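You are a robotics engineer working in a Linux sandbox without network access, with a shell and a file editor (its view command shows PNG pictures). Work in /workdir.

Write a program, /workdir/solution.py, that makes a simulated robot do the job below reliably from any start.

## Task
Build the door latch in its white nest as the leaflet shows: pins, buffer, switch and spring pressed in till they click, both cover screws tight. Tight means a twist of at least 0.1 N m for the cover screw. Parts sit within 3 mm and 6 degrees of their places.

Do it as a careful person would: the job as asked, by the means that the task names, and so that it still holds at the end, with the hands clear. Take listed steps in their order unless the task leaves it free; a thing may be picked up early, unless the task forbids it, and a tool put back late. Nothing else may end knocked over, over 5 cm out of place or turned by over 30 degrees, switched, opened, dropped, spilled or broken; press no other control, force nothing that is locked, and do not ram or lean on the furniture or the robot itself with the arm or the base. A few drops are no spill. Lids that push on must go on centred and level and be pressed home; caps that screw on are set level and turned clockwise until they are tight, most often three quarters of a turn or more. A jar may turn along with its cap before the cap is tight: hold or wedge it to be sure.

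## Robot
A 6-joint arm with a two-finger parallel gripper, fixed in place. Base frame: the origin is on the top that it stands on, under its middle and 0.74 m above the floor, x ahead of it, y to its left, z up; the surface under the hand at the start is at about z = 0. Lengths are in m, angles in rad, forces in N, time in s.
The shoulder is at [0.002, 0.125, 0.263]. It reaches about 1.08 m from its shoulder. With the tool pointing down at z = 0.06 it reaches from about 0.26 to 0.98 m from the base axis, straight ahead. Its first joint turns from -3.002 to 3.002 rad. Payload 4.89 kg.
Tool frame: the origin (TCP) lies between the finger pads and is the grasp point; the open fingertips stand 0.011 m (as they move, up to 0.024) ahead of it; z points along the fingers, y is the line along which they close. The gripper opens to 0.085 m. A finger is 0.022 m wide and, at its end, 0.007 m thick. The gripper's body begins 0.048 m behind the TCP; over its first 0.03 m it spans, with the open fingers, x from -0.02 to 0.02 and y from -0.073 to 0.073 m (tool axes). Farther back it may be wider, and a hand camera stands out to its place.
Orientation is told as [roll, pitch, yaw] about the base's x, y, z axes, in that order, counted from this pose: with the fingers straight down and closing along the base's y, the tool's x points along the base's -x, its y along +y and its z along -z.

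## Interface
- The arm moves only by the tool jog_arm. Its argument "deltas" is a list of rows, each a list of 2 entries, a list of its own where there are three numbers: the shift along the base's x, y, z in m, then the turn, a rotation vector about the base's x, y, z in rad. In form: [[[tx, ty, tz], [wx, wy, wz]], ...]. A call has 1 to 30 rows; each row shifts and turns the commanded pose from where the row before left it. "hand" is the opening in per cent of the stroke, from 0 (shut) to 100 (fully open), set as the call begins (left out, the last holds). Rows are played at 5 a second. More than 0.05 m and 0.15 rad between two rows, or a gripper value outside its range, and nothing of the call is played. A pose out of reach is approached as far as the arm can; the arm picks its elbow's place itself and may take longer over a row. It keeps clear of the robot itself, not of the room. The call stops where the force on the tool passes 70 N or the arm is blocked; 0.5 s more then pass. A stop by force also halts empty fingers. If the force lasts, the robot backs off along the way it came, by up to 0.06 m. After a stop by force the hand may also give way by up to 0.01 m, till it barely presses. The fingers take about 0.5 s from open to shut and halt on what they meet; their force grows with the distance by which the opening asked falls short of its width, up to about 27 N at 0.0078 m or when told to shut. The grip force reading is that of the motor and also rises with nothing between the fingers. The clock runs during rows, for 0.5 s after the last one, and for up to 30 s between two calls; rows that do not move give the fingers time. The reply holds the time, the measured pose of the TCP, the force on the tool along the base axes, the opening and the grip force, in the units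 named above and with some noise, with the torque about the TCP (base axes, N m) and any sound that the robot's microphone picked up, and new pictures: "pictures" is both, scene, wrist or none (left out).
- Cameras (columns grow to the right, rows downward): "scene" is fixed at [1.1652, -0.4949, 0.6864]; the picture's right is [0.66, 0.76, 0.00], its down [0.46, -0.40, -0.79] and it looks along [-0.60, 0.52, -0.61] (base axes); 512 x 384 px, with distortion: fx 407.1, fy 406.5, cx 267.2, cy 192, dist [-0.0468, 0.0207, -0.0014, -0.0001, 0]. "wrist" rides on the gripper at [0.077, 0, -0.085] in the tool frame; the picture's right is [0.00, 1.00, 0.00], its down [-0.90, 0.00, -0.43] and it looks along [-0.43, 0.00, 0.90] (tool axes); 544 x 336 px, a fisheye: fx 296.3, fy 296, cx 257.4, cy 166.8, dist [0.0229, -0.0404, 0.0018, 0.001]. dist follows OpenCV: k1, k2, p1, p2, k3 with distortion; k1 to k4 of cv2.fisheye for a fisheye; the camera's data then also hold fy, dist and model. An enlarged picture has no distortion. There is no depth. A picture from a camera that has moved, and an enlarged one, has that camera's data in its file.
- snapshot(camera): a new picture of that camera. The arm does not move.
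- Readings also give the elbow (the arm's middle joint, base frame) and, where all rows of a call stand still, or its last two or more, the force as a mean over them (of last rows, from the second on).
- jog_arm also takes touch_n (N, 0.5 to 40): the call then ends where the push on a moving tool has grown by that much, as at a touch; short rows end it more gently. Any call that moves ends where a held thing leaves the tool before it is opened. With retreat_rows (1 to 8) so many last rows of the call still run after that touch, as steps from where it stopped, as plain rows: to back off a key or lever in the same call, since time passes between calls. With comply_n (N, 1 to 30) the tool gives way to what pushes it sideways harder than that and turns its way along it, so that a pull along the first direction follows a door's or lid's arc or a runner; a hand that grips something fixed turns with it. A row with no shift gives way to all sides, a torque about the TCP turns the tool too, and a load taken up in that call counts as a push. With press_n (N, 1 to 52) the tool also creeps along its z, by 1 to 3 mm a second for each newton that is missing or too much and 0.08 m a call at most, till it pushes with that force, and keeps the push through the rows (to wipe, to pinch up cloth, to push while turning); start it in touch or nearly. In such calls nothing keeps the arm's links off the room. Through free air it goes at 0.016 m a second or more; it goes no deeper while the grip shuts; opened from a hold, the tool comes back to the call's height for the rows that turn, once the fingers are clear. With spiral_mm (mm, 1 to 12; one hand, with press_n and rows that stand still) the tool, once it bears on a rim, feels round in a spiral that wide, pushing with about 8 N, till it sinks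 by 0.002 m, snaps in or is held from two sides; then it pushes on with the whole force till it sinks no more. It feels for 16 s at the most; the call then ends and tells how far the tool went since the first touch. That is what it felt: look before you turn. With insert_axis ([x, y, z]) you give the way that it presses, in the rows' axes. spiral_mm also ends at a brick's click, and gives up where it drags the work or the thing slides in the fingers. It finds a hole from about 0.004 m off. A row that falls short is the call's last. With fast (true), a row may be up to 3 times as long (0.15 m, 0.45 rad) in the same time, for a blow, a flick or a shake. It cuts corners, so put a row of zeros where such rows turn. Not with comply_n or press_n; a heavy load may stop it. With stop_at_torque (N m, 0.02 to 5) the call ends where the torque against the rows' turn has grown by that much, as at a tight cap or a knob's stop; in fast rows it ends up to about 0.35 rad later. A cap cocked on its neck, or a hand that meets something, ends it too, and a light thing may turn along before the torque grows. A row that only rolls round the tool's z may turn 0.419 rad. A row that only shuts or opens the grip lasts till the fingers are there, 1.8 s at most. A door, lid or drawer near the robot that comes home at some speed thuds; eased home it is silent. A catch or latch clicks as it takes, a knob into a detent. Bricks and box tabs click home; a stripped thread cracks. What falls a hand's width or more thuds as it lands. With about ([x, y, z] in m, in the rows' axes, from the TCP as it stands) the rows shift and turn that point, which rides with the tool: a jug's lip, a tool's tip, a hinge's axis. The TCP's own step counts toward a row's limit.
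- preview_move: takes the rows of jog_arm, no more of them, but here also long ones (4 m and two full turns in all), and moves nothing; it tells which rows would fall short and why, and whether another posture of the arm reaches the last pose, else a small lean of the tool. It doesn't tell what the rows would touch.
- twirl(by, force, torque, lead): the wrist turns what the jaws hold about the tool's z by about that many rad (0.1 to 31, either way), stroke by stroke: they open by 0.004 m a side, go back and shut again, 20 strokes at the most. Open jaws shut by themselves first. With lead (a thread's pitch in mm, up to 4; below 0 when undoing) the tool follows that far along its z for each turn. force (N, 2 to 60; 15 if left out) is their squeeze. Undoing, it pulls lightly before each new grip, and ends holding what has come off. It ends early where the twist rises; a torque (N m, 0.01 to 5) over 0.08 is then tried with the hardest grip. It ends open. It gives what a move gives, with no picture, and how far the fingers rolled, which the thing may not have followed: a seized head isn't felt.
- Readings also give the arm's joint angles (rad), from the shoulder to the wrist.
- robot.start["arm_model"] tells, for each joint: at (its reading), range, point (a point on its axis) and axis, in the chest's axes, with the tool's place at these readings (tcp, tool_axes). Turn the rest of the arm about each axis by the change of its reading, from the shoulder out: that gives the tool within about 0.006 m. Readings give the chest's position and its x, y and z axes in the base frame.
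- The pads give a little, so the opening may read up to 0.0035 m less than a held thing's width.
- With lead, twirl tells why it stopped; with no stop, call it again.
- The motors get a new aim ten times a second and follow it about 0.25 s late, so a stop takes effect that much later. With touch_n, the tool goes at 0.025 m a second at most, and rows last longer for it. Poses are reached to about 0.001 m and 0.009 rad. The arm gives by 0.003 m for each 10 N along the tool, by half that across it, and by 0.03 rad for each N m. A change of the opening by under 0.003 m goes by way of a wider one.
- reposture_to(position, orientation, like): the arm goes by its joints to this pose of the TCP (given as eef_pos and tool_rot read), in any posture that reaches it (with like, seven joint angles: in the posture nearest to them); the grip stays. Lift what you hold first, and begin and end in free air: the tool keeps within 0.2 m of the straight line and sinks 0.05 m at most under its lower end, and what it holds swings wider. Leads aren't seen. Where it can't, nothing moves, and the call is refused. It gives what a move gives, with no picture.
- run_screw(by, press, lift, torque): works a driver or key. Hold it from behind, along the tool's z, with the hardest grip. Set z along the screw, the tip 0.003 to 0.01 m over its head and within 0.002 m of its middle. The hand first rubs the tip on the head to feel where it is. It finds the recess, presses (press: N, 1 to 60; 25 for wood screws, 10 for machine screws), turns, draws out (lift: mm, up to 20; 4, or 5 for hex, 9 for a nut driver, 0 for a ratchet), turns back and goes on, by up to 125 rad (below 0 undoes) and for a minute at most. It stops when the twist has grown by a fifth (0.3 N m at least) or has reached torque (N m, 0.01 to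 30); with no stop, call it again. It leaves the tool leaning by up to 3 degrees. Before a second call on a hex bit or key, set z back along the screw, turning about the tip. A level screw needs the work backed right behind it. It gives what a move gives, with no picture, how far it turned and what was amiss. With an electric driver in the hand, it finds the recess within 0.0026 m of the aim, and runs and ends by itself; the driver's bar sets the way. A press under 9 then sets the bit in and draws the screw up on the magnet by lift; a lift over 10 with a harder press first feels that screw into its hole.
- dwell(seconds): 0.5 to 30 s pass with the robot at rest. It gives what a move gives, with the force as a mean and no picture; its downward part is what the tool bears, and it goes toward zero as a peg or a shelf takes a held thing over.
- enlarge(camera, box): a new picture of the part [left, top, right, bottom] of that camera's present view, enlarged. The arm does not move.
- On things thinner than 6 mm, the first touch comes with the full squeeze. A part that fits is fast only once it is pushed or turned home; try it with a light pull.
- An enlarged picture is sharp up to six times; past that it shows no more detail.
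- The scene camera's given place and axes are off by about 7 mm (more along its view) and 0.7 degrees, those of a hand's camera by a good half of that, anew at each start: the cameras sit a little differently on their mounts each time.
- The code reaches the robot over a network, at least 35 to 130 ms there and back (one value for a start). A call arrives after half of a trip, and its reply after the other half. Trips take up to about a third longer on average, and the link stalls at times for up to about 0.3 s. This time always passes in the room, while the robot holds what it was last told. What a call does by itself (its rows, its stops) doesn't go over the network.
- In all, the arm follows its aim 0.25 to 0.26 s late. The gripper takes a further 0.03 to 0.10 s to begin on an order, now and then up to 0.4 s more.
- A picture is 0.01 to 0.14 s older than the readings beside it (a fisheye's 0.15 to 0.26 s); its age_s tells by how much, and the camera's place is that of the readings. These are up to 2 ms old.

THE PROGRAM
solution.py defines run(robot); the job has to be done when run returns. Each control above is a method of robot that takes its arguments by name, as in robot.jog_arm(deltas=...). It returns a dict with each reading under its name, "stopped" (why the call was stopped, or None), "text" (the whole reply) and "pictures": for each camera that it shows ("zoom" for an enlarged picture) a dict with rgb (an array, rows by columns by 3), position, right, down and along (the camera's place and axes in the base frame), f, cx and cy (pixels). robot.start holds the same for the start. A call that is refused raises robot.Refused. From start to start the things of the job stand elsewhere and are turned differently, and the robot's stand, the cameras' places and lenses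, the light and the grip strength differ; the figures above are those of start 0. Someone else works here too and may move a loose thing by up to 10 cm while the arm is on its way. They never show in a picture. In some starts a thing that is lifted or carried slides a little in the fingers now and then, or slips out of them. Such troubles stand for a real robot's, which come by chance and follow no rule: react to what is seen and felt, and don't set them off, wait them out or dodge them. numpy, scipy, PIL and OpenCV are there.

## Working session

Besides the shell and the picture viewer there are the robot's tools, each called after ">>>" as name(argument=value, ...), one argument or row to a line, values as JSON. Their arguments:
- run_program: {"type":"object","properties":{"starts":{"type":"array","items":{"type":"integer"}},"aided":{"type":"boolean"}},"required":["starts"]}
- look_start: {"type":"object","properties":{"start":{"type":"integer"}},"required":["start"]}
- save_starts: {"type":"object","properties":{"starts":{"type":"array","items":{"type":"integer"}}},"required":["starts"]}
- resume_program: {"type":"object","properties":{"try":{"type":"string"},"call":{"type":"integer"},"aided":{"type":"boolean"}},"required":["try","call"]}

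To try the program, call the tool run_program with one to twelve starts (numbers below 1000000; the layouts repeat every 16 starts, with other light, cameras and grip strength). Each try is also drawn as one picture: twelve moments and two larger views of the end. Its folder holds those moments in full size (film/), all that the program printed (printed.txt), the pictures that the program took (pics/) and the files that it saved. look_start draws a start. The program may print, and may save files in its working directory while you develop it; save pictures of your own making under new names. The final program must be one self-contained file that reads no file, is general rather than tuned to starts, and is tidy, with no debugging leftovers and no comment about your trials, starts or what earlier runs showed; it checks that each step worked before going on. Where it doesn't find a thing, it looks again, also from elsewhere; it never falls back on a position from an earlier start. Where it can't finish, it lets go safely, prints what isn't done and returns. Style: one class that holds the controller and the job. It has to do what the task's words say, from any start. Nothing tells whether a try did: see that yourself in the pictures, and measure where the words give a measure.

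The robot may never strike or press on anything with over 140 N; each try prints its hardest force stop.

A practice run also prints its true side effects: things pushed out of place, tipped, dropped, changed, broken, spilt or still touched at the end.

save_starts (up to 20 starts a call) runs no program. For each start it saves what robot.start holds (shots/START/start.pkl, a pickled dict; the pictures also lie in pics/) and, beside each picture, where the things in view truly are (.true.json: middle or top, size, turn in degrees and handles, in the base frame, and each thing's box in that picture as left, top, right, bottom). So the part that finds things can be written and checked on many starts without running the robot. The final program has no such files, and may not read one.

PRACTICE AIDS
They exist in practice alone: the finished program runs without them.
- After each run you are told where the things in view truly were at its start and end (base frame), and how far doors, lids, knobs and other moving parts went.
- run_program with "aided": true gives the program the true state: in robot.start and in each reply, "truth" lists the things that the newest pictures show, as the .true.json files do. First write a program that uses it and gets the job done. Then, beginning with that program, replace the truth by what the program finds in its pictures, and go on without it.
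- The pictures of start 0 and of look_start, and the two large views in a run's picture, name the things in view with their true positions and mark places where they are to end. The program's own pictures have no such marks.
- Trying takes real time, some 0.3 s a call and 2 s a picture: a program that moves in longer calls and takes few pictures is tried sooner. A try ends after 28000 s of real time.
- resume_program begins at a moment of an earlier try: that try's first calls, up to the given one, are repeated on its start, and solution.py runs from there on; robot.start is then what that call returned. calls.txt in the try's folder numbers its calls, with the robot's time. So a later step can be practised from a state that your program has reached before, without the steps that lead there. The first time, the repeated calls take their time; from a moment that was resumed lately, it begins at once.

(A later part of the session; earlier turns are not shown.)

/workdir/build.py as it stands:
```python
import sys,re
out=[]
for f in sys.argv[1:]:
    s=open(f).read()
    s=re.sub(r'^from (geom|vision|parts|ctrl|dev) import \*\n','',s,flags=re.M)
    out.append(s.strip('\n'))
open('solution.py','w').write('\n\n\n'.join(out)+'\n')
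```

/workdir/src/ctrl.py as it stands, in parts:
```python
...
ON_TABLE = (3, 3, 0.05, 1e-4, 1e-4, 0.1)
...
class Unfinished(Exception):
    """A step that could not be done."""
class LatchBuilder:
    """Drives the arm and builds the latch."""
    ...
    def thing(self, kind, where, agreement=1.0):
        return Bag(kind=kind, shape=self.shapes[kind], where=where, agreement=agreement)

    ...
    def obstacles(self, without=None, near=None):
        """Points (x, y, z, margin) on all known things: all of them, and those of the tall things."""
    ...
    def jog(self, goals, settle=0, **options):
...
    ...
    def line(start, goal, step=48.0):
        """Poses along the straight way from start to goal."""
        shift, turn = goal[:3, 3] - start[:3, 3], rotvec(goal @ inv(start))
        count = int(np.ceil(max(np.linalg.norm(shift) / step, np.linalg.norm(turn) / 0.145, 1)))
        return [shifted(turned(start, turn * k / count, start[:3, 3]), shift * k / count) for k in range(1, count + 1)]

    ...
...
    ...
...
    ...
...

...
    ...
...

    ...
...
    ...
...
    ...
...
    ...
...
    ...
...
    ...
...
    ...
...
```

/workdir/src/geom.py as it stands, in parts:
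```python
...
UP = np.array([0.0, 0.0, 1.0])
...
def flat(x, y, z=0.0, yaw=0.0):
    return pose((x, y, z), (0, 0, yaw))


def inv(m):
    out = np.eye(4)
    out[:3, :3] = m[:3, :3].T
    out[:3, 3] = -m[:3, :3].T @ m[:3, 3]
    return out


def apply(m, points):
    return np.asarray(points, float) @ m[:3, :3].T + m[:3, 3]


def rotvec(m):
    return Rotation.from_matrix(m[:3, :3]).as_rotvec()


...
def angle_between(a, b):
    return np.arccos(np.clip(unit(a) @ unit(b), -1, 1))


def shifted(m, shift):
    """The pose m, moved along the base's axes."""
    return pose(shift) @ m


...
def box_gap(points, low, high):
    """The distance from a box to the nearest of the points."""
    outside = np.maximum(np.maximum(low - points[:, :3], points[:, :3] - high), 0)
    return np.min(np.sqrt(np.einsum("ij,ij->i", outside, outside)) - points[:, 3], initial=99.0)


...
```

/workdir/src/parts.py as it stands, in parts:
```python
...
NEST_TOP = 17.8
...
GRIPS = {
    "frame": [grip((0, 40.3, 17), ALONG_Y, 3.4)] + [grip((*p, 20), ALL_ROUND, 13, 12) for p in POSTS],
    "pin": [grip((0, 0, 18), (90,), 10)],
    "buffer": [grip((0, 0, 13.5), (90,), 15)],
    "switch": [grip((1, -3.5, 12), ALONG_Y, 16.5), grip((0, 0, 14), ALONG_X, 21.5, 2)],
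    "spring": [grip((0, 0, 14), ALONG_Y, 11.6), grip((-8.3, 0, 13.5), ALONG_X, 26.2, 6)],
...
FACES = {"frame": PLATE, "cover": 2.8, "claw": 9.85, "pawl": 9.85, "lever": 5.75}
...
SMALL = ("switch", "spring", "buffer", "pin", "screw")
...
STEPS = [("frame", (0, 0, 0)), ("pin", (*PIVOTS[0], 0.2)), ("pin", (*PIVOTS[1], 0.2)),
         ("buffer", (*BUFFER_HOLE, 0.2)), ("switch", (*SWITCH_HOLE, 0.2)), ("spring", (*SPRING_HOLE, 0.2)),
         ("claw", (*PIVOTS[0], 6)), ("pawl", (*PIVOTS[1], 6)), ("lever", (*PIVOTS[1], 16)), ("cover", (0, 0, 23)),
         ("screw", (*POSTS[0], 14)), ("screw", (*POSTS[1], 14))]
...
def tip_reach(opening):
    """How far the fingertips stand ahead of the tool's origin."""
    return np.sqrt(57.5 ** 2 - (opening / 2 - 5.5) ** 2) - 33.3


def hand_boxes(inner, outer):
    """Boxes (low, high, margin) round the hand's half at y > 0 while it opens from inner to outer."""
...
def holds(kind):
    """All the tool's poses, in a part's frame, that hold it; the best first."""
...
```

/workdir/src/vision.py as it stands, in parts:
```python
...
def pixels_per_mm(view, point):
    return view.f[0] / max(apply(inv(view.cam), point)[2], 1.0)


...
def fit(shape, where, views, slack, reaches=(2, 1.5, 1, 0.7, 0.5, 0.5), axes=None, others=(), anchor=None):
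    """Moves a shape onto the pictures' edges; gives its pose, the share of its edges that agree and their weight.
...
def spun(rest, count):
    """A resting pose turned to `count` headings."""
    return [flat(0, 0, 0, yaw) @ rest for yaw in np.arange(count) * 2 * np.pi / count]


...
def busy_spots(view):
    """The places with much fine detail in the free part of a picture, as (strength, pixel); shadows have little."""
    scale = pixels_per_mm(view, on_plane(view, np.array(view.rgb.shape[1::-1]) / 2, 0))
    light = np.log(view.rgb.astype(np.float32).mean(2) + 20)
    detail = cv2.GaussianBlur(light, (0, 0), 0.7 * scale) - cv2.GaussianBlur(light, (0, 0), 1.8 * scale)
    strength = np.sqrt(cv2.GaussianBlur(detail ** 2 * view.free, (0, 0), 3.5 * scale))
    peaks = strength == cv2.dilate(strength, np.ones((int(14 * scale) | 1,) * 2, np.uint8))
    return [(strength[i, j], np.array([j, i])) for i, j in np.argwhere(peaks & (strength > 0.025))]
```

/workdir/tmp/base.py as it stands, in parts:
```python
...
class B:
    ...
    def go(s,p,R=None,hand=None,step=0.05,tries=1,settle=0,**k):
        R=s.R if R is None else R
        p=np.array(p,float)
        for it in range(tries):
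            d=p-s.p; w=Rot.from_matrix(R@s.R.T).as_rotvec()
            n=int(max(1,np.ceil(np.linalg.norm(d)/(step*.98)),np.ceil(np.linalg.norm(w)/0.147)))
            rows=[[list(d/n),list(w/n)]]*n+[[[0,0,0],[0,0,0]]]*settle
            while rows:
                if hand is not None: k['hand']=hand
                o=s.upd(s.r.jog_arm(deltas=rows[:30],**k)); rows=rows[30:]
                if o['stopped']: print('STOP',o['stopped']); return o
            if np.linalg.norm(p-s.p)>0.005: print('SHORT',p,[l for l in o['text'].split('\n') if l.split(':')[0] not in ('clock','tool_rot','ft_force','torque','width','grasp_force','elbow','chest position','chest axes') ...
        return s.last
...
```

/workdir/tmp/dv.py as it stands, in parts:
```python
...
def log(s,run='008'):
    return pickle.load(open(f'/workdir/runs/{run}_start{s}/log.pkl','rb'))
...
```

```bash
        """What speaks against a pose of the tool; infinite where it is out of reach or touches something."""
        gap = self.clearance(tool, boxes, obstacles, 0.4)
        if gap < 0.4:
            return np.inf
        arm = self.posture(tool)
        return (4 * np.exp(-gap / 1.2) + 3 * angle_between(tool[:3, 2], -UP) + 0.1 * abs(arm.roll)
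                + 2 * max(abs(arm.roll) - 2.5, 0) + max(arm.span - 785, 200 - arm.span, 0) / 20)

    # ----- moving -----

    def jog(self, goals, settle=0, **options):
        """Plays a list of tool poses, each within one row's limits of the one before; False if it was stopped."""
        rows, last = [], self.tool
        for goal in goals:
            rows.append([((goal[:3, 3] - last[:3, 3]) / 1000).tolist(), rotvec(goal @ inv(last)).tolist()])
            last = goal
        rows += [STILL] * settle
        for first in range(0, len(rows), 30):
            self.note(self.robot.jog_arm(deltas=rows[first:first + 30], hand=self.opening / STROKE * 100, **options))
            if self.reply["stopped"] or "out of reach" in self.reply["text"]:
                return False
        return True

    @staticmethod
    def line(start, goal, step=48.0):
        """Poses along the straight way from start to goal."""
        shift, turn = goal[:3, 3] - start[:3, 3], rotvec(goal @ inv(start))
        count = int(np.ceil(max(np.linalg.norm(shift) / step, np.linalg.norm(turn) / 0.145, 1)))
        return [shifted(turned(start, turn * k / count, start[:3, 3]), shift * k / count) for k in range(1, count + 1)]

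    def arc(self, start, goal):
        """Poses from start to goal that swing round the robot's foot and keep the wrist within its range."""
        foot = self.arm.foot * (1, 1, 0)
        ends = []
        for tool in (start, goal):
            state = self.posture(tool)
            roll = state.roll if state else self.reply["joint angles"][-1]
            azimuth = heading(tool[:3, 3] - foot)
            local = flat(0, 0, 0, -azimuth) @ shifted(tool, -foot) @ flat(0, 0, 0, -roll)
            ends.append((azimuth, roll, local))
        (a0, r0, l0), (a1, r1, l1) = ends
        shift, turn = l1[:3, 3] - l0[:3, 3], rotvec(l1 @ inv(l0))
        for count in itertools.count(max(1, int(abs(r1 - r0 - a1 + a0) / 0.2))):
            goals = [shifted(flat(0, 0, 0, a0 + (a1 - a0) * s) @ shifted(turned(l0, turn * s, l0[:3, 3]), shift * s)
                             @ flat(0, 0, 0, r0 + (r1 - r0) * s), foot) for s in np.linspace(0, 1, count + 1)]
            if all(len(self.line(a, b)) == 1 for a, b in zip(goals, goals[1:])):
                return goals[1:]

    def raised(self, tool, height):
        """The pose lifted to at least this height, and drawn into the arm's reach."""
        tool = shifted(tool, (0, 0, max(height - tool[2, 3], 0)))
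        outward = (tool[:3, 3] - self.arm.foot) * (1, 1, 0)
        step = unit(outward) * (10 if np.linalg.norm(outward) < 450 else -10)
        for _ in range(25):
            if self.posture(tool):
                break
            tool = shifted(tool, step)
        return tool

    def boxes(self):
        """The boxes round the hand as it is, and round what it holds."""
        if not self.held:
            return hand_boxes(min(self.opening, self.width), max(self.opening, self.width))
        corners = apply(self.held.where, self.held.shape.hull)
        corners[:, 1] = np.abs(corners[:, 1])
        return hand_boxes(self.width, self.width) + [(corners.min(0) * (1, 0, 1), corners.max(0), 0)]

    def route(self, goal):
        """The lowest way to a pose that keeps clear of everything; None if there is none."""
        obstacles, boxes = self.obstacles(), self.boxes()
        wanted = min(14, *(self.clearance(end, boxes, obstacles) - 1 for end in (self.tool, goal)))
        for height in (0, 100, 150, 220, 290, 360):
            first, last = self.raised(self.tool, height), self.raised(goal, height)
            path = self.line(self.tool, first) + [first] + self.arc(first, last) + [last] + self.line(last, goal)
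            if all(self.clearance(between, boxes, obstacles, wanted) >= wanted
                   for a, b in zip([self.tool] + path, path) for between in self.line(a, b, 20)):
                return path
        return None

    def travel(self, goal):
        """Goes to a pose through free air; False if it does not get there."""
        path = self.route(goal)
        return bool(path) and self.jog(path, settle=2)

    def move(self, goal, step=25.0):
        """Goes straight to a pose and corrects what is left over."""
        for _ in range(3):
            if not self.jog(self.line(self.tool, goal, step), settle=2):
                return False
            if (np.linalg.norm(goal[:3, 3] - self.tool[:3, 3]) < 0.25
                    and np.linalg.norm(rotvec(goal @ inv(self.tool))) < 0.004):
                break
        return True

    def set_opening(self, opening):
        self.opening = float(np.clip(opening, 0, STROKE))
        self.jog([], settle=3)

    # ----- looking -----

    def look(self, points, margin=8.0):
        """An enlarged picture of the hand camera that holds these points."""
        self.hand_picture.cam = self.tool @ self.mount
        uv = project(self.hand_picture, np.array(points))
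        pad = margin * pixels_per_mm(self.hand_picture, np.mean(points, 0))
        h, w = self.hand_picture.rgb.shape[:2]
        half = np.clip(np.ptp(uv, axis=0).max() / 2 + pad, 40, h / 2 - 1)
        centre = np.clip((uv.min(0) + uv.max(0)) / 2, half, (w - 1 - half, h - 1 - half))
        box = np.round(np.r_[centre - half, centre + half]).astype(int).tolist()
        view = make_view(self.robot.enlarge(camera="wrist", box=box)["pictures"]["zoom"])
        view.tool = view.cam @ inv(self.given_mount)
        view.tool[:3, 3] = self.tool[:3, 3]
        view.cam = view.tool @ self.mount
        opening = self.held.width if self.held else self.width
        view.screens = [(self.shapes["finger"], view.tool @ flat(0, 0, tip_reach(opening), side) @ flat(0, opening / 2))
                        for side in (0, np.pi)]
        return view

    def aim(self, target, distance, azimuth, tilt, rise=0.1, aside=0.0):
        """The tool's pose from which the camera sees a point `tilt` off the vertical, `rise` above its middle."""
        along = self.mount[:3, 2]
        squint = np.arctan2(-along[0], along[2]) - rise
        tool = flat(0, 0, 0, azimuth) @ pose(turn=(0, squint - tilt, 0)) @ FINGERS_DOWN
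        ray = np.array([np.cos(azimuth) * np.sin(tilt), np.sin(azimuth) * np.sin(tilt), -np.cos(tilt)])
        return shifted(tool, np.asarray(target) - distance * ray - apply(tool, self.mount[:3, 3]) + aside * tool[:3, 1])

    def go_to_see(self, target, distance, tilts=(0.35, 0.1, 0.6, 0.85), azimuth=None, avoid=(), **aiming):
        """Brings the camera to where it has a free view of a point, from another side than the views to avoid."""
        obstacles, boxes = self.obstacles(), self.boxes()
        outward = heading(target - self.arm.foot)
        options = []
        for rank, tilt in enumerate(tilts):
            for side in outward + np.radians(np.arange(-180, 180, 20)):
                tool = self.aim(target, distance, side, tilt, **aiming)
                eye = apply(tool, self.mount[:3, 3])
                if self.clearance(tool, boxes, obstacles, 15) < 15:
                    continue
                arm = self.posture(tool)
                cost = rank + max(arm.span - 770, 260 - arm.span, 0) / 30 + 0.3 * abs(arm.roll)
                cost += 0 if azimuth is None else 2 * abs(wrap(side - azimuth))
                cost += 5 * sum(max(0.55 - angle_between(eye - target, view.cam[:3, 3] - target), 0) * 4 for view in avoid)
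                cost += 10 * (line_gap(obstacles.rough, eye, target + 45 * unit(eye - target)) < 10)
                options.append((cost, tool))
        return any(self.travel(tool) for _, tool in sorted(options, key=lambda option: option[0])[:6])

    # ----- finding the fixed things -----

    def maps(self, views, hue):
        return [(view, likeness(tones(view, table_colour([view]) if view.tool is None else self.grey), hue))
                for view in views]

    def find_nest(self):
        """Finds the nest in the scene camera's picture, and then from above."""
        scene = make_view(self.robot.start["pictures"]["scene"])
        for _ in range(3):
            rough = locate(self.maps([scene], None), patch(70, 47, NEST_TOP), rim(98, 75, NEST_TOP), self.arm.foot,
                           1100, 8, np.radians(np.arange(0, 180, 7.5)))[1][:3, 3]
            self.jog(self.line(self.tool, self.raised(self.tool, 340)))
            if self.go_to_see(rough, 440, (0.05, 0.25, 0.45), rise=0.2):
                view = self.look([rough], 130)
                found = [fit(self.shapes["nest"], where, [view], (3, 3, 8, 1e-4, 1e-4, 0.1), (4, 3, 2, 1.5, 1))
                         for _, where in match(self.shapes["nest"], spun(np.eye(4), 120), [view], rough, 70, 1.5)[:6]]
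                best = max(found, key=lambda item: item.agreement)
                if best.agreement > 0.5:
                    self.fixed["nest"] = self.thing("nest", shifted(best.where, (0, 0, -best.where[2, 3])))
                    return scene, view
            scene = make_view(self.robot.snapshot(camera="scene")["pictures"]["scene"])
        raise Unfinished("the nest was not found")

    def overview(self, spots):
        """Pictures from high above of these places in the nest's frame."""
        views = []
        for spot in spots:
            centre = apply(self.fixed["nest"].where, (*spot, 0))
            if self.go_to_see(centre, 450, (0.05, 0.2, 0.35, 0.5), rise=0.2):
                views.append(self.look([centre], 160))
        return views

    def find_furniture(self, views):
        """Finds the leaflet, the tray and the screwdriver in its block, all of which the arm must spare."""
        nest, close = self.fixed["nest"].where, [view for view in views if view.tool is not None]

        def sheet(half, foot):
            return np.array([(x, z * 135 / 265 - 96.5, z) for z in range(40, 250, 40) for x in (-half, half)]
                            + [(x, foot * 135 / 265 - 96.5, max(foot, 0)) for x in np.linspace(-half, half, 14)])

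        found = {}
        score, where = locate(self.maps(views, None), sheet(203, 8), sheet(222, -24), nest[:3, 3], 600, 5,
                              np.radians(np.arange(0, 360, 2)))
        found["leaflet"] = score, [where @ LEAFLET_UP]
        score, where = locate(self.maps(close, HUES["tray"]), patch(78, 38, TRAY_TOP), rim(92, 52, TRAY_TOP),
                              nest[:3, 3], 500, 4, np.radians(np.arange(0, 180, 5)))
        found["tray"] = score, spun(np.eye(4), 2) @ np.eye(4) if False else [where, where @ flat(0, 0, 0, np.pi)]
        score, where = locate(self.maps(views, HUES["driver"]), np.vstack([patch(15, 15, z) for z in (130, 170, 210)]),
                              rim(34, 34, 170), nest[:3, 3], 600, 5, [0])
        where = locate(self.maps(close, HUES["block"]), rim(46, 29, 69), rim(62, 44, 70), where[:3, 3], 25, 2.5,
                       np.radians(np.arange(0, 180, 4)))[1]
        found["driver"] = score, [where]
        for kind, (score, poses) in found.items():
            if score > 0.2:
                fits = [fit(self.shapes[kind], where, close, (9, 9, 1e-3, 1e-5, 1e-5, 0.06), (12, 8, 6, 4, 3, 2, 1.5))
                        for where in poses]
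                self.fixed[kind] = self.thing(kind, max(fits, key=lambda item: item.agreement).where)

    def calibrate(self, views):
        """Looks at the nest from several sides and works out its pose and how the camera really sits."""
        nest = self.fixed["nest"]
        centre = apply(nest.where, (0, 0, NEST_TOP))
        outward, close = heading(centre - self.arm.foot), []
        for azimuth, aside, tilt in ((-1.5, 0, 0.35), (0, 95, 0.3), (0, -95, 0.3), (1.5, 0, 0.55)):
            if self.go_to_see(centre, 230, (tilt, 0.15), outward + azimuth, aside=aside):
                close.append(self.look(apply(nest.where, rim(78, 55, NEST_TOP)), 6))
        best, dice = None, np.random.default_rng(0)
        for attempt in range(24):
            guess = self.given_mount @ pose(dice.normal(0, 5, 3) * (attempt > 1))
            found = fit_with_camera(nest.shape, nest.where @ flat(0, 0, 0, np.pi * attempt), views + close, guess,
                                    self.given_mount, (30, 30, 0.2, 1e-5, 1e-5, 0.3))
            best = max(best or found, found, key=lambda item: item.agreement)
            if attempt > 2 and attempt % 2 and best.agreement > 0.8:
                break
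        if len(close) < 3 or best.agreement < 0.6:
            raise Unfinished("the nest was not seen well enough")
        nest.where, self.mount = best.where, best.mount
        for view in views + close:
            self.remount(view)

    def remount(self, view):
        view.cam = view.tool @ self.mount

    # ----- finding the parts -----

    def mask(self, view, things):
        """Takes the pixels of these things, and of the fingers, out of a picture's free part."""
        taken = [silhouette(view, shape, where, 3) for shape, where in view.screens]
        for thing in things:
            if thing.kind in ("nest", "tray") or thing.kind == "frame" and any(thing is t for t in self.built):
                taken.append(drawn_edges(view, thing.shape, thing.where, 3.5))
            else:
                taken.append(silhouette(view, thing.shape, thing.where, 3 + MARGINS.get(thing.kind, 0)))
        view.free = 1 - np.any(taken, 0).astype(np.float32)

    def floors(self, centre):
        """The heights of the surfaces that a thing near this point may lie on."""
        points = np.array([centre + (x, y, 0) for x in (-5, 5) for y in (-5, 5)])
        levels = np.zeros(len(points))
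        for thing in [*self.fixed.values(), *self.built]:
            if thing.kind not in ("leaflet", "stand"):
                levels = np.maximum(levels, thing.where[2, 3] + top_of(thing.shape, apply(inv(thing.where), points)))
        return sorted(set(levels.round(1)))

    def colour_share(self, kind, views, where):
        """How well the colour at a pose suits a kind of part."""
        shares = []
        for view in views:
            tone = view.tone[silhouette(view, self.shapes[kind], where, 0)][None]
            if tone.size:
                if kind in HUES:
                    shares.append(min(3 * likeness(tone, HUES[kind]).mean(), 1))
                else:
                    grey = np.interp(np.linalg.norm(tone[..., 1:], axis=2), (0.12, 0.22), (1, 0))
                    shade = {"buffer": (1, 0), "claw": (1, 0.7), "pin": (0.6, 1), "screw": (0.6, 1)}.get(kind, (1, 1))
                    shares.append((grey * np.interp(tone[..., 0], (-0.7, -0.4), shade)).mean())
        return np.mean(shares) if shares else 0.0

    def best_fit(self, kind, poses, views, slack=ON_TABLE):
        """The best of the fits that begin at these poses, as a thing."""
        others = [(thing.shape, thing.where) for thing in self.fixed.values() if thing.kind in ("nest", "tray")]
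        best = max((fit(self.shapes[kind], where, views, slack, (2, 1.5, 1, 0.7, 0.5), others=others) for where in poses),
                   key=lambda item: item.evidence)
        thing = self.thing(kind, best.where, best.agreement * min(1, 0.3 + self.colour_share(kind, views, best.where)))
        thing.evidence = best.evidence
        return thing

    def recognise(self, kind, views, centre):
        """The likeliest pose of a small part near a point."""
        shape, poses = self.shapes[kind], []
        step = float(np.clip(1.6 / pixels_per_mm(views[0], centre), 0.4, 0.8))
        for floor in self.floors(centre):
            for rank, rest in enumerate(self.rests[kind]):
                count = 1 if shape.round and abs(rest[2, 2]) > 0.99 else 24
                found = match(shape, spun(shifted(rest, (0, 0, floor)), count), views, centre, shape.radius * 0.8, step)
                poses += [(score * (1 if rank else 1.2), where) for score, where in found[:2]]
        poses = [where for _, where in sorted(poses, key=lambda item: -item[0])[:6]]
        poses += [where for where in self.sockets(kind) if np.linalg.norm(where[:2, 3] - centre[:2]) < 10]
        return self.best_fit(kind, poses, views)

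    def sockets(self, kind):
        """The poses in which a round part can stand in a hole of the tray."""
        if "tray" not in self.fixed or kind not in SHANKS:
            return []
        radius, length = SHANKS[kind]
        holes = [(x, y, TRAY_TOP) for x, y, bore in TRAY_HOLES if bore > radius]
        holes += [(*p, BUSH_TOP) for p in BUSHES if kind == "screw"]
        return [self.fixed["tray"].where @ flat(x, y, top - length) for x, y, top in holes]

    def covering(self, views, point, margin):
        """The views that show a point, and all within `margin` mm of it."""
        return [view for view in views
                if in_picture(view, project(view, point), margin * pixels_per_mm(view, point))
                and sample(view.open, project(view, point)[None, None])[0, 0] > 0.5]

    def update(self, views, large):
        """Brings the list of loose parts up to date with these pictures; `large` are the large kinds to look for."""
        for view in views:
            view.tone = tones(view, self.grey)
            self.mask(view, [thing for thing in self.fixed.values() if thing.kind not in ("nest", "tray")])
            view.open = view.free
        spots, kept = [], []
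        for thing in self.loose:
            middle = apply(thing.where, thing.shape.middle)
            seeing = self.covering(views, middle, 0.6 * thing.shape.radius)
            if not seeing:
                kept.append(thing)
            elif thing.kind in SMALL:
                spots.append((1.0, middle))
            else:
                kept += [t for t in [self.best_fit(thing.kind, [thing.where], seeing)] if t.agreement > 0.5]
        self.loose = kept
        for kind in large:
            if not any(thing.kind == kind for thing in self.loose):
                self.spot_large(kind, views)
        for view in views:
            self.mask(view, [*self.fixed.values(), *self.built, *self.loose])
            spots += [(strength, on_plane(view, pixel, 12)) for strength, pixel in busy_spots(view)]
        spots += [(0.05, where[:3, 3]) for where in self.sockets("screw")]
        self.spot_small([centre for _, centre in sorted(spots, key=lambda spot: -spot[0])], views)

    def spot_large(self, kind, views):
        """Looks for a large part all over the pictures."""
        shape, found = self.shapes[kind], []
        for view in views:
            self.mask(view, [*self.fixed.values(), *self.built, *self.loose])
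            centre = on_plane(view, np.array(view.rgb.shape[1::-1]) / 2, 0)
            span = 0.6 * len(view.rgb) / pixels_per_mm(view, centre)
            found += match(shape, spun(np.eye(4), int(shape.radius * 1.4)), [view], centre, span, 1.8, FACES[kind])[:1]
        fits = [self.best_fit(kind, [where], seeing) for _, where in sorted(found, key=lambda item: -item[0])[:4]
                for seeing in [self.covering(views, apply(where, shape.middle), 0)] if seeing]
        self.loose += sorted((thing for thing in fits if thing.agreement > 0.45), key=lambda thing: -thing.agreement)[:1]

    def spot_small(self, centres, views):
        """Tries the small kinds of part at each of these places."""
        tried = []
        for centre in centres:
            seeing = self.covering(views, centre, 5)
            if not seeing or len(tried) > 30 or any(np.linalg.norm((centre - other)[:2]) < 5 for other in tried):
                continue
            if any(line_gap(np.c_[apply(thing.where, thing.shape.cloud), np.zeros(len(thing.shape.cloud))],
                            centre * (1, 1, 0), centre + 30 * UP) < 4 for thing in self.loose):
                continue
            tried.append(centre)
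            kinds = [kind for kind in SMALL if self.colour_share(kind, seeing, flat(*centre[:2])) > 0.3]
            found = [thing for thing in (self.recognise(kind, seeing, centre) for kind in kinds) if thing.agreement > 0.5]
            if found:
                thing = max(found, key=lambda item: item.evidence + 30 * (item.kind in HUES))
                if all(self.apart(thing, other) for other in self.loose + self.built):
                    self.loose.append(thing)

    @staticmethod
    def apart(thing, other):
        """Whether two things take up different room."""
        points = (thing.shape.cloud + thing.shape.centre) / 2
        return inside(other.shape, apply(inv(other.where) @ thing.where, points)).mean() < 0.1

    def survey(self):
        """Finds the nest, the furniture and the parts."""
        scene, top = self.find_nest()
        views = [top] + self.overview([(x * side, 125 * side - 15) for side in (1, -1) for x in (-330, -110, 110, 330)])
        self.grey = table_colour(views)
        self.find_furniture(views + [scene])
        self.calibrate([top])
        for view in views:
            self.remount(view)
        self.find_furniture(views + [scene])
        self.update(views, FACES)
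EOF
python3 - <<'EOF'
s=open('/workdir/src/ctrl.py').read()
s=s.replace("spun(np.eye(4), 2) @ np.eye(4) if False else ","")
open('/workdir/src/ctrl.py','w').write(s)
s=open('/workdir/src/vision.py').read()
s=s.replace('''def fit_with_camera(shape, where, views, mount, given, slack, reaches):''','''def fit_with_camera(shape, where, views, mount, given, slack):''').replace('''    stiffness = 1 / np.square(np.r_[slack, 6, 6, 6, 0.012, 0.012, 0.012])
    for reach in reaches:''','''    stiffness = 1 / np.square(np.r_[slack, 6, 6, 6, 0.012, 0.012, 0.012])
    for reach in (15, 12, 10, 8, 6, 4, 3, 2, 1.5, 1.5, 1, 1):''').replace('''    for view in views:
        view.cam = view.tool @ mount
    return where, mount, float(np.mean(agrees))''','''    return Bag(where=where, mount=mount, agreement=float(np.mean(agrees)))''')
open('/workdir/src/vision.py','w').write(s)
s=open('/workdir/src/geom.py').read()
s=s.replace('''def inside(shape, points):
    cells = np.round((points[..., :2] - shape.origin) / shape.cell).astype(int)
    ix = np.clip(cells[..., 0], 0, shape.low.shape[1] - 1)
    iy = np.clip(cells[..., 1], 0, shape.low.shape[0] - 1)
    return (points[..., 2] > shape.low[iy, ix] + 0.1) & (points[..., 2] < shape.high[iy, ix] - 0.1)
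''','''def cells_of(shape, points):
    cells = np.round((points[..., :2] - shape.origin) / shape.cell).astype(int)
    return np.clip(cells[..., 1], 0, shape.low.shape[0] - 1), np.clip(cells[..., 0], 0, shape.low.shape[1] - 1)


def top_of(shape, points):
    return shape.high[cells_of(shape, points)]


def inside(shape, points):
    cells = cells_of(shape, points)
    return (points[..., 2] > shape.low[cells] + 0.1) & (points[..., 2] < shape.high[cells] - 0.1)
''')
open('/workdir/src/geom.py','w').write(s)
s=open('/workdir/src/parts.py').read()
s=s.replace('''SMALL = (''','''SHANKS = {"pin": (3.8, 3.7), "buffer": (2.7, 3.75), "screw": (2.9, 12)}
SMALL = (''')
open('/workdir/src/parts.py','w').write(s)
EOF
cat > tmp/off.py <<'EOF'
import sys,time; sys.path.insert(0,'/workdir/tmp')
from dv import *
from ctrl import *
NM={'frame':'latch frame','cover':'latch cover','claw':'latch claw','pawl':'latch pawl','lever':'release lever','pin':'pivot pin','screw':'cover screw','buffer':'rubber buffer','switch':'micro switch','spring':'pawl spring'}
def report(b,T):
    line=''; used=set()
    for t in b.loose:
        m=apply(t.where,t.shape.middle); d={n:np.linalg.norm(np.array(x['centre'])*1000-m) for n,x in T.items() if n.startswith(NM[t.kind]) and 'centre' in x}
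        n=min(d,key=d.get) if d else None; ok=n and d[n]<6
        if ok: used.add(n)
        line+=f" {t.kind}{'' if ok else '??'}:{t.agreement:.2f}/{t.evidence:.0f}"+(f"(t{np.degrees(angle_between(t.where[:3,2],UP)):.0f})" if t.where[2,2]<0.99 else '')+('' if ok else str(apply(inv(b.fixed['nest'].where),m).round(0)))
    return line+' MISSING '+str([n for n in T if n not in used and n.rstrip('2') in NM.values()])
if __name__=='__main__':
  for s in map(int,sys.argv[1:]):
    L,N,M,V=survey(s); b=LatchBuilder(Bag(start=L['start'])); b.mount=M; t=time.time()
    for v in V: v.screens=[(b.shapes["finger"], v.tool @ flat(0, 0, tip_reach(85), side) @ flat(0, 42.5)) for side in (0, np.pi)]
    b.fixed['nest']=b.thing('nest',N); b.grey=table_colour(V); b.find_furniture(V+[make_view(L['start']['pictures']['scene'])]); t1=time.time()-t
    b.update(V,FACES)
    print(s,report(b,truth(s)),round(t1),round(time.time()-t),flush=True)
    pickle.dump(dict(fixed={k:t.where for k,t in b.fixed.items()},loose=[(t.kind,t.where) for t in b.loose]),open(f'tmp/world{s}.pkl','wb'))
EOF
export OMP_NUM_THREADS=1 OPENBLAS_NUM_THREADS=1; (python3 tmp/off.py 0 1 2 3 4 5 > tmp/o1.txt 2>&1 & python3 tmp/off.py 6 8 9 10 13 14 > tmp/o2.txt 2>&1; wait); cat tmp/o1.txt tmp/o2.txt
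```

```text
0  frame:0.92/512 cover:0.65/87 claw:0.80/116 pawl:0.80/97 lever:0.80/142 switch:0.73/48 pin:0.59/17 buffer:0.88/31 spring??:0.78/42(t58)[ 355. -188.   13.] pin:0.57/15 screw??:0.62/10[119. 120.   8.] pin??:0.59/15[ 318. -105.   15.] screw??:0.59/5(t180)[-14.  53.   8.] screw??:0.51/6(t180)[-89.   1.  11.] screw??:0.62/5(t180)[-42.  53.   8.] screw??:0.63/6(t180)[-35.  53.   8.] MISSING ['pawl spring', 'cover screw'] 4 65
1  frame:0.63/196 cover:0.70/127 claw:0.63/59 pawl:0.69/69 lever:0.76/111 switch:0.57/20 pin??:0.53/11[136.  -6.  15.] buffer:0.71/22 spring:0.79/43(t14) screw??:0.68/15(t180)[-104.  149.    8.] pin:0.75/41 MISSING ['pivot pin2', 'cover screw', 'cover screw2'] 4 61
2  frame:0.86/364 cover:0.80/217 claw:0.83/143 pawl:0.79/75 lever:0.82/146 pin:0.67/23 spring:0.76/39(t14) buffer:0.89/42 pin??:0.76/33(t180)[161. 115.  15.] pin??:0.63/21[  94. -155.   15.] pin:0.65/27 switch:0.75/53 screw??:0.53/3(t180)[-28.  53.   8.] screw??:0.51/2(t180)[-53.  53.   8.] screw??:0.59/4(t180)[42. 53.  8.] screw??:0.64/6(t180)[19. 53.  8.] screw??:0.54/2(t180)[56. 53.  8.] MISSING ['cover screw', 'cover screw2'] 3 57
3  frame:0.89/537 cover:0.77/189 claw:0.83/152 pawl:0.98/117 lever:0.56/36 switch:0.72/46 pin:0.74/34 screw??:0.55/6[81. 85.  8.] spring:0.74/36(t14) buffer:0.91/40 pin:0.56/15 screw:0.64/13(t180) MISSING [] 3 55
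4  frame:0.76/341 cover:0.64/98 claw:0.81/148 pawl:0.52/19 lever:0.67/81 buffer:0.57/12 switch:0.60/24 spring:0.62/21(t14) pin:0.51/9 pin:0.53/10 MISSING ['cover screw', 'cover screw2'] 3 50
5  frame:0.78/361 cover:0.71/155 claw:0.84/150 pawl:0.76/70 lever:0.71/96 switch:0.68/40 spring:0.59/17(t14) pin:0.63/22 screw:0.61/15(t131) buffer:0.87/30 pin:0.66/28 pin??:0.61/14(t180)[146.  94.  15.] MISSING ['cover screw'] 3 71
6  frame:0.89/483 cover:0.82/195 claw:0.78/128 pawl:0.82/104 lever:0.90/165 pin:0.73/30 pin:0.68/32 switch:0.76/55 buffer:0.90/37 screw:0.55/6 spring:0.70/32(t14) screw??:0.50/2(t180)[ 2. 54.  8.] MISSING ['cover screw'] 4 60
8  frame:0.61/194 cover:0.76/165 claw:0.64/79 pawl:0.52/20 lever:0.48/11 spring:0.56/12(t14) switch:0.60/25 pin:0.65/28 pin:0.64/23 buffer:0.69/23 pin??:0.61/17[ 102. -151.   15.] MISSING ['cover screw', 'cover screw2'] 4 56
9  frame:0.50/53 cover:0.60/79 claw:0.71/91 pawl:0.50/12 lever:0.59/51 pin:0.60/18 buffer:0.66/20 pin:0.55/13 screw:0.53/5 pin??:0.62/16(t180)[157.  99.  15.] MISSING ['micro switch', 'pawl spring', 'cover screw'] 3 74
10  frame:0.74/260 cover:0.77/202 claw:0.87/168 pawl:0.94/105 lever:0.73/94 switch:0.77/54 spring:0.71/34(t14) screw:0.55/6 buffer:0.56/13(t90) pin:0.65/27 screw:0.73/21 screw??:0.52/4[130.  44.   8.] MISSING ['pivot pin'] 3 61
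13  frame:0.72/265 cover:0.89/263 claw:0.58/53 pawl:0.83/109 lever:0.95/187 pin:0.68/29 spring:0.54/14(t90) screw??:0.60/14(t131)[ 275. -133.    8.] buffer:0.67/21 pin:0.54/13 screw:0.57/11(t180) switch:0.79/50 MISSING [] 3 51
14  frame:0.65/204 cover:0.71/124 claw:0.54/30 pawl:0.62/34 lever:0.71/99 buffer:0.89/31 spring:0.76/40(t14) screw:0.52/6(t180) pin??:0.66/19(t180)[131. 109.  15.] pin:0.68/31 pin:0.57/17 MISSING ['micro switch', 'cover screw'] 3 53
```

```bash
cd /workdir && python3 - <<'EOF'
s=open('src/vision.py').read()
s=s.replace('''    detail = cv2.GaussianBlur(light, (0, 0), 0.7 * scale) - cv2.GaussianBlur(light, (0, 0), 1.8 * scale)
''','''    fine, coarse = (cv2.GaussianBlur(light * view.free, (0, 0), mm * scale)
                    / (cv2.GaussianBlur(view.free, (0, 0), mm * scale) + 1e-6) for mm in (0.7, 1.8))
    detail = fine - coarse
''')
open('src/vision.py','w').write(s)
s=open('src/ctrl.py').read()
s=s.replace("where=where, agreement=agreement)","where=where, agreement=agreement, sure=False)")
s=s.replace('''        thing.evidence = best.evidence
''','''        thing.evidence = best.evidence
        thing.sure = thing.agreement > 0.55 and max(pixels_per_mm(view, best.where[:3, 3]) for view in views) > 2.8
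''')
s=s.replace('''        best = max((fit(self.shapes[kind], where, views, slack, (2, 1.5, 1, 0.7, 0.5), others=others) for where in poses),
                   key=lambda item: item.evidence)
''','''        fits = [fit(self.shapes[kind], where, views, slack, (2, 1.5, 1, 0.7, 0.5), others=others) for where in poses]
        for item in fits:
            item.evidence += 5 * (item.where[2, 2] > 0.95)
        best = max(fits, key=lambda item: item.evidence)
''')
s=s.replace("spots.append((1.0, middle))","spots.append((0.059, middle))")
s=s.replace('''        self.spot_small([centre for _, centre in sorted(spots, key=lambda spot: -spot[0])], views)''','''        self.spot_small(sorted(spots, key=lambda spot: -spot[0]), views)''')
s=s.replace('''    def spot_small(self, centres, views):
        """Tries the small kinds of part at each of these places."""
        tried = []
        for centre in centres:''','''    def spot_small(self, spots, views):
        """Tries the small kinds of part at each of these (strength, place); a strong spot is kept in any case."""
        tried = []
        for strength, centre in spots:''')
s=s.replace('''            found = [thing for thing in (self.recognise(kind, seeing, centre) for kind in kinds) if thing.agreement > 0.5]
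''','''            found = [thing for thing in (self.recognise(kind, seeing, centre) for kind in kinds)
                     if thing.agreement > (0.3 if strength > 0.06 else 0.6)]
''')
s+='''
    def search(self, kind, near, effort):
        """Looks for a part that is not where it was: first round that place, then over ever more of the table."""
        if effort == 0 and near is not None:
            x, y = apply(inv(self.fixed["nest"].where), near)[:2]
            spots = [(x, y)]
        else:
            xs, ys = ((-330, -110, 110, 330), (110, -140)) if effort < 2 else ((-440, -220, 0, 220, 440), (190, -30, -250))
            spots = [(x * (-1) ** row, y) for row, y in enumerate(ys) for x in xs]
        self.update(self.overview(spots), [kind] if kind in FACES else [])

    def find(self, kind, near=None):
        """A loose part of this kind, seen from close by."""
        effort = 0
        for _ in range(14):
            options = [thing for thing in self.loose if thing.kind == kind
                       or {kind, thing.kind} == {"pin", "screw"} and not thing.sure]
            if not options:
                if effort == 3:
                    break
                self.search(kind, near, effort)
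                effort += 1
                continue
            guess = max(options, key=lambda thing: thing.agreement + thing.sure + 0.3 * (thing.kind == kind))
            centre, radius, views = apply(guess.where, guess.shape.middle), guess.shape.radius, []
            for _ in range(2 if kind in SMALL else 1):
                if self.go_to_see(centre, 175 + radius, avoid=views):
                    views.append(self.look([centre], radius + 20))
            self.loose = [thing for thing in self.loose if views or thing is not guess]
            self.update(views, [kind] if kind in FACES else [])
            here = [thing for thing in self.loose if np.linalg.norm(apply(thing.where, thing.shape.middle) - centre) < 15]
            for thing in here:
                if thing.kind == kind and thing.sure:
                    return thing
            self.loose = [thing for thing in self.loose if thing.sure or not any(thing is other for other in here)]
            near = centre if guess.kind == kind and guess.agreement > 0.55 else near
        raise Unfinished(f"no {kind} was found")

    # ----- handling parts -----

    def plan(self, part, targets):
        """The best hold with which the part can be picked up and set down at one of the target poses."""
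        spins = spun(np.eye(4), 24 if part.shape.round else 1)
        own = np.column_stack([part.shape.cloud, np.zeros(len(part.shape.cloud))])
        around = self.obstacles(part, apply(part.where, part.shape.middle))
        around.fine = self.obstacles(part, apply(part.where, GRIPS[part.kind][0].point)).fine
        best = Bag(cost=np.inf)
        rooms = {}

        def hazard(tool, boxes):
            key = tuple((apply(tool, (0, 0, 15))[:2] / 25).round())
            if key not in rooms:
                rooms[key] = self.obstacles(part, np.array(key) * 25)
            return self.hazard(tool, boxes, rooms[key])

        for hold in holds(part.kind):
            if hold.cost > best.cost - 1:
                break
            local = np.column_stack([apply(inv(hold.tool), own[:, :3]), own[:, 3]])
            local[:, 1] = np.abs(local[:, 1])
            if any(box_gap(local, low, high) < 0.6 for low, high, _ in hand_boxes(hold.width + 2, hold.width + 6)):
                continue
            picks = [(hazard(tool, hand_boxes(hold.width, hold.width + spare)) + (spare < 9) * 0.6, spare, tool)
                     for tool in (part.where @ spin @ hold.tool for spin in spins) if tool[2, 2] < -0.3
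                     for spare in (9, 5)]
            cost, spare, pick = min(picks, key=lambda item: item[0], default=(np.inf, 0, None))
            if hold.cost + cost < best.cost:
                boxes = hand_boxes(hold.width, hold.width + 4.5)
                more, target = min(((hazard(target @ hold.tool, boxes), target) for target in targets),
                                   key=lambda item: item[0])
                if hold.cost + cost + more < best.cost:
                    best = Bag(cost=hold.cost + cost + more, hold=hold, pick=pick, opening=hold.width + spare, target=target)
        return best if best.cost < np.inf else None

    def pick(self, part, plan):
        """Takes a last look at the part, grips it and lifts it; True if it is in the hand."""
        self.opening = plan.opening
        if not self.travel(self.raised(shifted(plan.pick, 42 * UP), 0)):
            return False
        seen = self.best_fit(part.kind, [part.where], [self.look(apply(part.where, part.shape.hull))], (1, 1, *ON_TABLE[2:]))
        if seen.agreement < 0.45:
            return False
        grasp = seen.where @ inv(part.where) @ plan.pick
        if part.shape.round and abs(part.where[2, 2]) > 0.99:
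            grasp[:3, :3] = plan.pick[:3, :3]
            grasp[:3, 3] = plan.pick[:3, 3] + seen.where[:3, 3] - part.where[:3, 3]
        if not (self.move(shifted(grasp, 26 * UP)) and self.jog(self.line(self.tool, grasp, 5), 2, touch_n=4)
                and self.move(grasp)):
            self.move(shifted(self.tool, 40 * UP))
            return False
        self.set_opening(0)
        if abs(self.width + 1.5 - plan.hold.width) > 3.5:
            self.set_opening(plan.opening + 4)
            self.move(shifted(self.tool, 40 * UP))
            return False
        self.loose = [thing for thing in self.loose if thing is not part]
        self.held = Bag(kind=part.kind, shape=part.shape, where=inv(plan.hold.tool), width=plan.hold.width,
                        reading=self.width)
        self.jog(self.line(self.tool, self.raised(shifted(self.tool, 36 * UP), 0), 12), settle=2)
        return self.still_held()

    def still_held(self):
        if self.held and self.width < self.held.reading - 1.5:
            self.held = None
        return self.held is not None

    def look_at_hold(self, also=()):
        """Finds how the part sits in the fingers; gives the picture and how well the part agrees with it."""
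        held = self.held
        view = self.look([*apply(self.tool @ held.where, held.shape.hull), *also], 6)
        found = fit(held.shape, view.tool @ held.where, [view], (1, 0.7, 0.15, 0.015, 0.04, 0.015),
                    (1.5, 1, 0.7, 0.5, 0.5), view.tool)
        held.where = inv(view.tool) @ found.where
        return view, found.agreement

    def release(self):
        """Lets go and draws the hand up."""
        self.set_opening(self.held.width + 4.5)
        self.held = None
        self.move(self.raised(shifted(self.tool, 40 * UP), 0))
'''
s=s.replace('''        around = self.obstacles(part, apply(part.where, part.shape.middle))
        around.fine = self.obstacles(part, apply(part.where, GRIPS[part.kind][0].point)).fine
''','')
open('src/ctrl.py','w').write(s)
EOF
cat > src/dev.py <<'EOF'
import pickle,time,traceback
class Spy:
    def __init__(s,robot):
        s.r=robot; s.start=robot.start; s.Refused=robot.Refused; s.n=0; s.f=open('trace.txt','w'); s.truth=robot.start.get('truth'); s.clock=0
    def say(s,*a):
        s.f.write(f'[{s.n} {s.clock:.0f}s] '+' '.join(str(x) for x in a)+'\n'); s.f.flush()
    def __getattr__(s,name):
        def call(**k):
            r=getattr(s.r,name)(**k); s.n+=1; s.clock=r.get('clock',s.clock)
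            if r.get('truth'): s.truth=r['truth']
            skip=('clock','eef_pos','tool_rot','ft_force','torque','width','grasp_force','joint angles','elbow','chest')
            extra=[l for l in r['text'].split('\n') if l and not l.startswith(skip)] if name not in('enlarge','snapshot') else []
            if extra or r.get('stopped'): s.say('   ',name,{a:b for a,b in k.items() if a!='deltas'},'|',r.get('stopped'),'|',' / '.join(extra)[:400],'F',r.get('ft_force'),'T',r.get('torque'),'w',r.get('width'))
            return r
        return call
def fmt(m):
    return f'{np.round(m[:3,3],2).tolist()} {np.degrees(rotvec(m)).round(1).tolist()}'
class Dev(LatchBuilder):
    def __init__(s,robot):
        s.spy=Spy(robot); s.say=s.spy.say; s.views=[]; s.t0=time.time(); s.tag=''
        LatchBuilder.__init__(s,s.spy)
    def look(s,*a,**k):
        v=LatchBuilder.look(s,*a,**k)
        s.views.append(dict(n=s.spy.n,tag=s.tag,jpg=cv2.imencode('.png',v.rgb)[1],cam=v.cam,tool=v.tool,f=v.f,c=v.c,width=s.held.width if s.held else s.width,truth=s.spy.truth,held=s.held and (s.held.kind,s.held.where.copy())))
        return v
    def state(s):
        return dict(mount=s.mount,given=s.given_mount,arm=s.arm,grey=s.grey,fixed={k:t.where for k,t in s.fixed.items()},loose=[(t.kind,t.where,t.agreement,t.sure) for t in s.loose],built=[(t.kind,t.where) for t in s.built],opening=s.opening,held=s.held and {k:v for k,v in vars(s.held).items() if k!='shape'},n=s.spy.n)
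    def mark(s,name):
        s.marks=getattr(s,'marks',{}); s.marks[s.spy.n]=s.state(); s.say('MARK',name,f'real {time.time()-s.t0:.0f}')
    def save(s):
        pickle.dump(dict(views=s.views,marks=getattr(s,'marks',{}),state=s.state(),start=s.robot.start),open('log.pkl','wb'))
    def world(s):
        return ' '.join(f"{t.kind}:{t.agreement:.2f}{'!' if t.sure else ''}"+(f"(t{np.degrees(angle_between(t.where[:3,2],UP)):.0f})" if t.where[2,2]<0.99 else '') for t in s.loose)
EOF
cat > src/x_a.py <<'EOF'
ENGAGE={'frame':11.8,'pin':3.7,'buffer':3.7,'switch':3.7,'spring':3.7,'claw':23.4,'pawl':23.4,'lever':13.4,'cover':6.4,'screw':12}
def run(robot):
    b=Dev(robot); say=b.say
    try:
        b.survey(); say('nest',fmt(b.fixed['nest'].where),'mount',fmt(inv(b.given_mount)@b.mount),b.world()); b.mark('survey')
        latch=b.fixed['nest'].where@flat(0,0,NEST_TOP)
        for kind,at in STEPS[:10]:
            b.tag=kind; part=b.find(kind); say('found',kind,fmt(part.where),b.world())
            seat=latch@flat(*at); t=time.time()
            plan=b.plan(part,[seat@s for s in spun(np.eye(4),24 if part.shape.round else 1)])
            say('plan',plan and (round(plan.cost,1),fmt(plan.hold.tool),plan.opening),round(time.time()-t,1))
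            if not b.pick(part,plan): say('pick failed',b.width); break
            w=b.held.where; v,a=b.look_at_hold(); say('hold',b.width,b.reply['grasp_force'],b.force,fmt(b.held.where@inv(w)),fmt(inv(w)@b.held.where),round(a,2))
            goal=lambda h: shifted(plan.target,h*UP)@inv(b.held.where)
            ok=b.travel(goal(ENGAGE[kind]+25)); b.move(goal(ENGAGE[kind]+5)); 
            w=b.held.where; v,a=b.look_at_hold([seat[:3,3]]); say('hover',ok,b.width,fmt(inv(w)@b.held.where),round(a,2))
            if kind!='frame':
                f=fit(b.shapes['frame'],latch,[v],(0.7,0.7,0.01,1e-4,1e-4,0.002),(1.5,1,0.7,0.5),others=[(part.shape,v.tool@b.held.where)]+[(t.shape,t.where) for t in b.built[1:]]); say('frame off',fmt(inv(latch)@f.where),round(f.agreement,2))
            b.move(goal(ENGAGE[kind]+1.5)); b.mark('above '+kind)
            depth=lambda: fmt(inv(plan.target)@b.tool@b.held.where)
            f0=b.force.copy(); say('before',depth(),f0)
            b.jog(b.line(b.tool,goal(-3),2),2,touch_n=5); say('touch',depth(),b.force-f0)
            if kind in SMALL:
                for n in range(8):
                    b.jog([shifted(b.tool,-1.5*UP)],2); say('press',depth(),(b.force-f0).round(1),b.width)
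                    if 'click' in b.reply['text'] or (b.force-f0)[2]>38: break
                b.jog([shifted(b.tool,(b.force-f0)[2]*0.25*UP)],2); say('eased',depth(),(b.force-f0).round(1))
            b.release(); b.built.append(b.thing(kind,plan.target))
            v=b.look(apply(plan.target,part.shape.hull),10); f=fit(part.shape,plan.target,[v],(1,1,0.05,1e-3,1e-3,0.1),others=[(t.shape,t.where) for t in b.built[:-1]]); say('placed',fmt(inv(plan.target)@f.where),round(f.agreement,2)); b.mark(kind)
    except Exception:
        say(traceback.format_exc())
    b.save()
EOF
python3 build.py src/geom.py src/vision.py src/parts.py src/ctrl.py src/dev.py src/x_a.py && python3 - <<'EOF'
import sys,time; sys.path.insert(0,'/workdir/tmp')
from dv import *
from ctrl import *
for s in (0,):
    L=log(s); b=LatchBuilder(Bag(start=L['start'])); W=pickle.load(open(f'tmp/world{s}.pkl','rb'))
    b.fixed={k:b.thing(k,w) for k,w in W['fixed'].items()}; b.loose=[b.thing(k,w) for k,w in W['loose'] if w[2,2]>0]
    latch=b.fixed['nest'].where@flat(0,0,NEST_TOP)
    for kind,at in STEPS:
        part=[t for t in b.loose if t.kind==kind]
        if not part: continue
        part=part[0]; seat=latch@flat(*at); t=time.time()
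        p=b.plan(part,[seat@s for s in spun(np.eye(4),24 if part.shape.round else 1)]); t1=time.time()
        if p:
            r=b.route(shifted(p.pick,42*UP))
            print(kind,round(p.cost,1),apply(p.hold.tool,(0,0,tip_reach(p.hold.width))),p.hold.tool[:3,2],p.hold.tool[:3,1],p.opening-p.hold.width,round(t1-t,1),r and len(r),round(time.time()-t1,1))
        else: print(kind,None,round(t1-t,1))
        b.loose=[x for x in b.loose if x is not part]; b.built.append(b.thing(kind,seat))
EOF
```

```text
frame 0.3 [ 0.  40.3  8. ] [ 0.  0. -1.] [0. 1. 0.] 9.0 0.3 22 0.1
pin 0.4 [0. 0. 9.] [ 0.  0. -1.] [0. 1. 0.] 9 0.1 22 0.2
pin 0.2 [0. 0. 9.] [ 0.  0. -1.] [0. 1. 0.] 9 0.1 15 0.1
buffer 0.6 [0.  0.  6.5] [ 0.  0. -1.] [0. 1. 0.] 9 0.2 15 0.1
switch 4.3 [ 1.  -3.5 10.8] [ 0.  0. -1.] [0. 1. 0.] 9.0 0.2 23 0.1
spring None 1.1
claw 1.5 [ 0.   0.  10.5] [ 0.  0. -1.] [0.5  0.87 0.  ] 9 0.2 22 0.0
pawl 9.8 [1.17 3.21 3.85] [-0.06 -0.16 -0.98] [-0.94  0.34  0.  ] 9.0 1.7 11 0.0
lever 5.0 [ 31.19 -15.61   2.  ] [ 0.  0. -1.] [0.44 0.9  0.  ] 9.0 0.2 20 0.0
cover 0.1 [-4.   17.05  5.  ] [ 0.  0. -1.] [0. 1. 0.] 9.0 0.1 11 0.0
screw 3.6 [ 0.   0.  13.3] [ 0.  0. -1.] [0. 1. 0.] 9 3.4 14 0.1
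```

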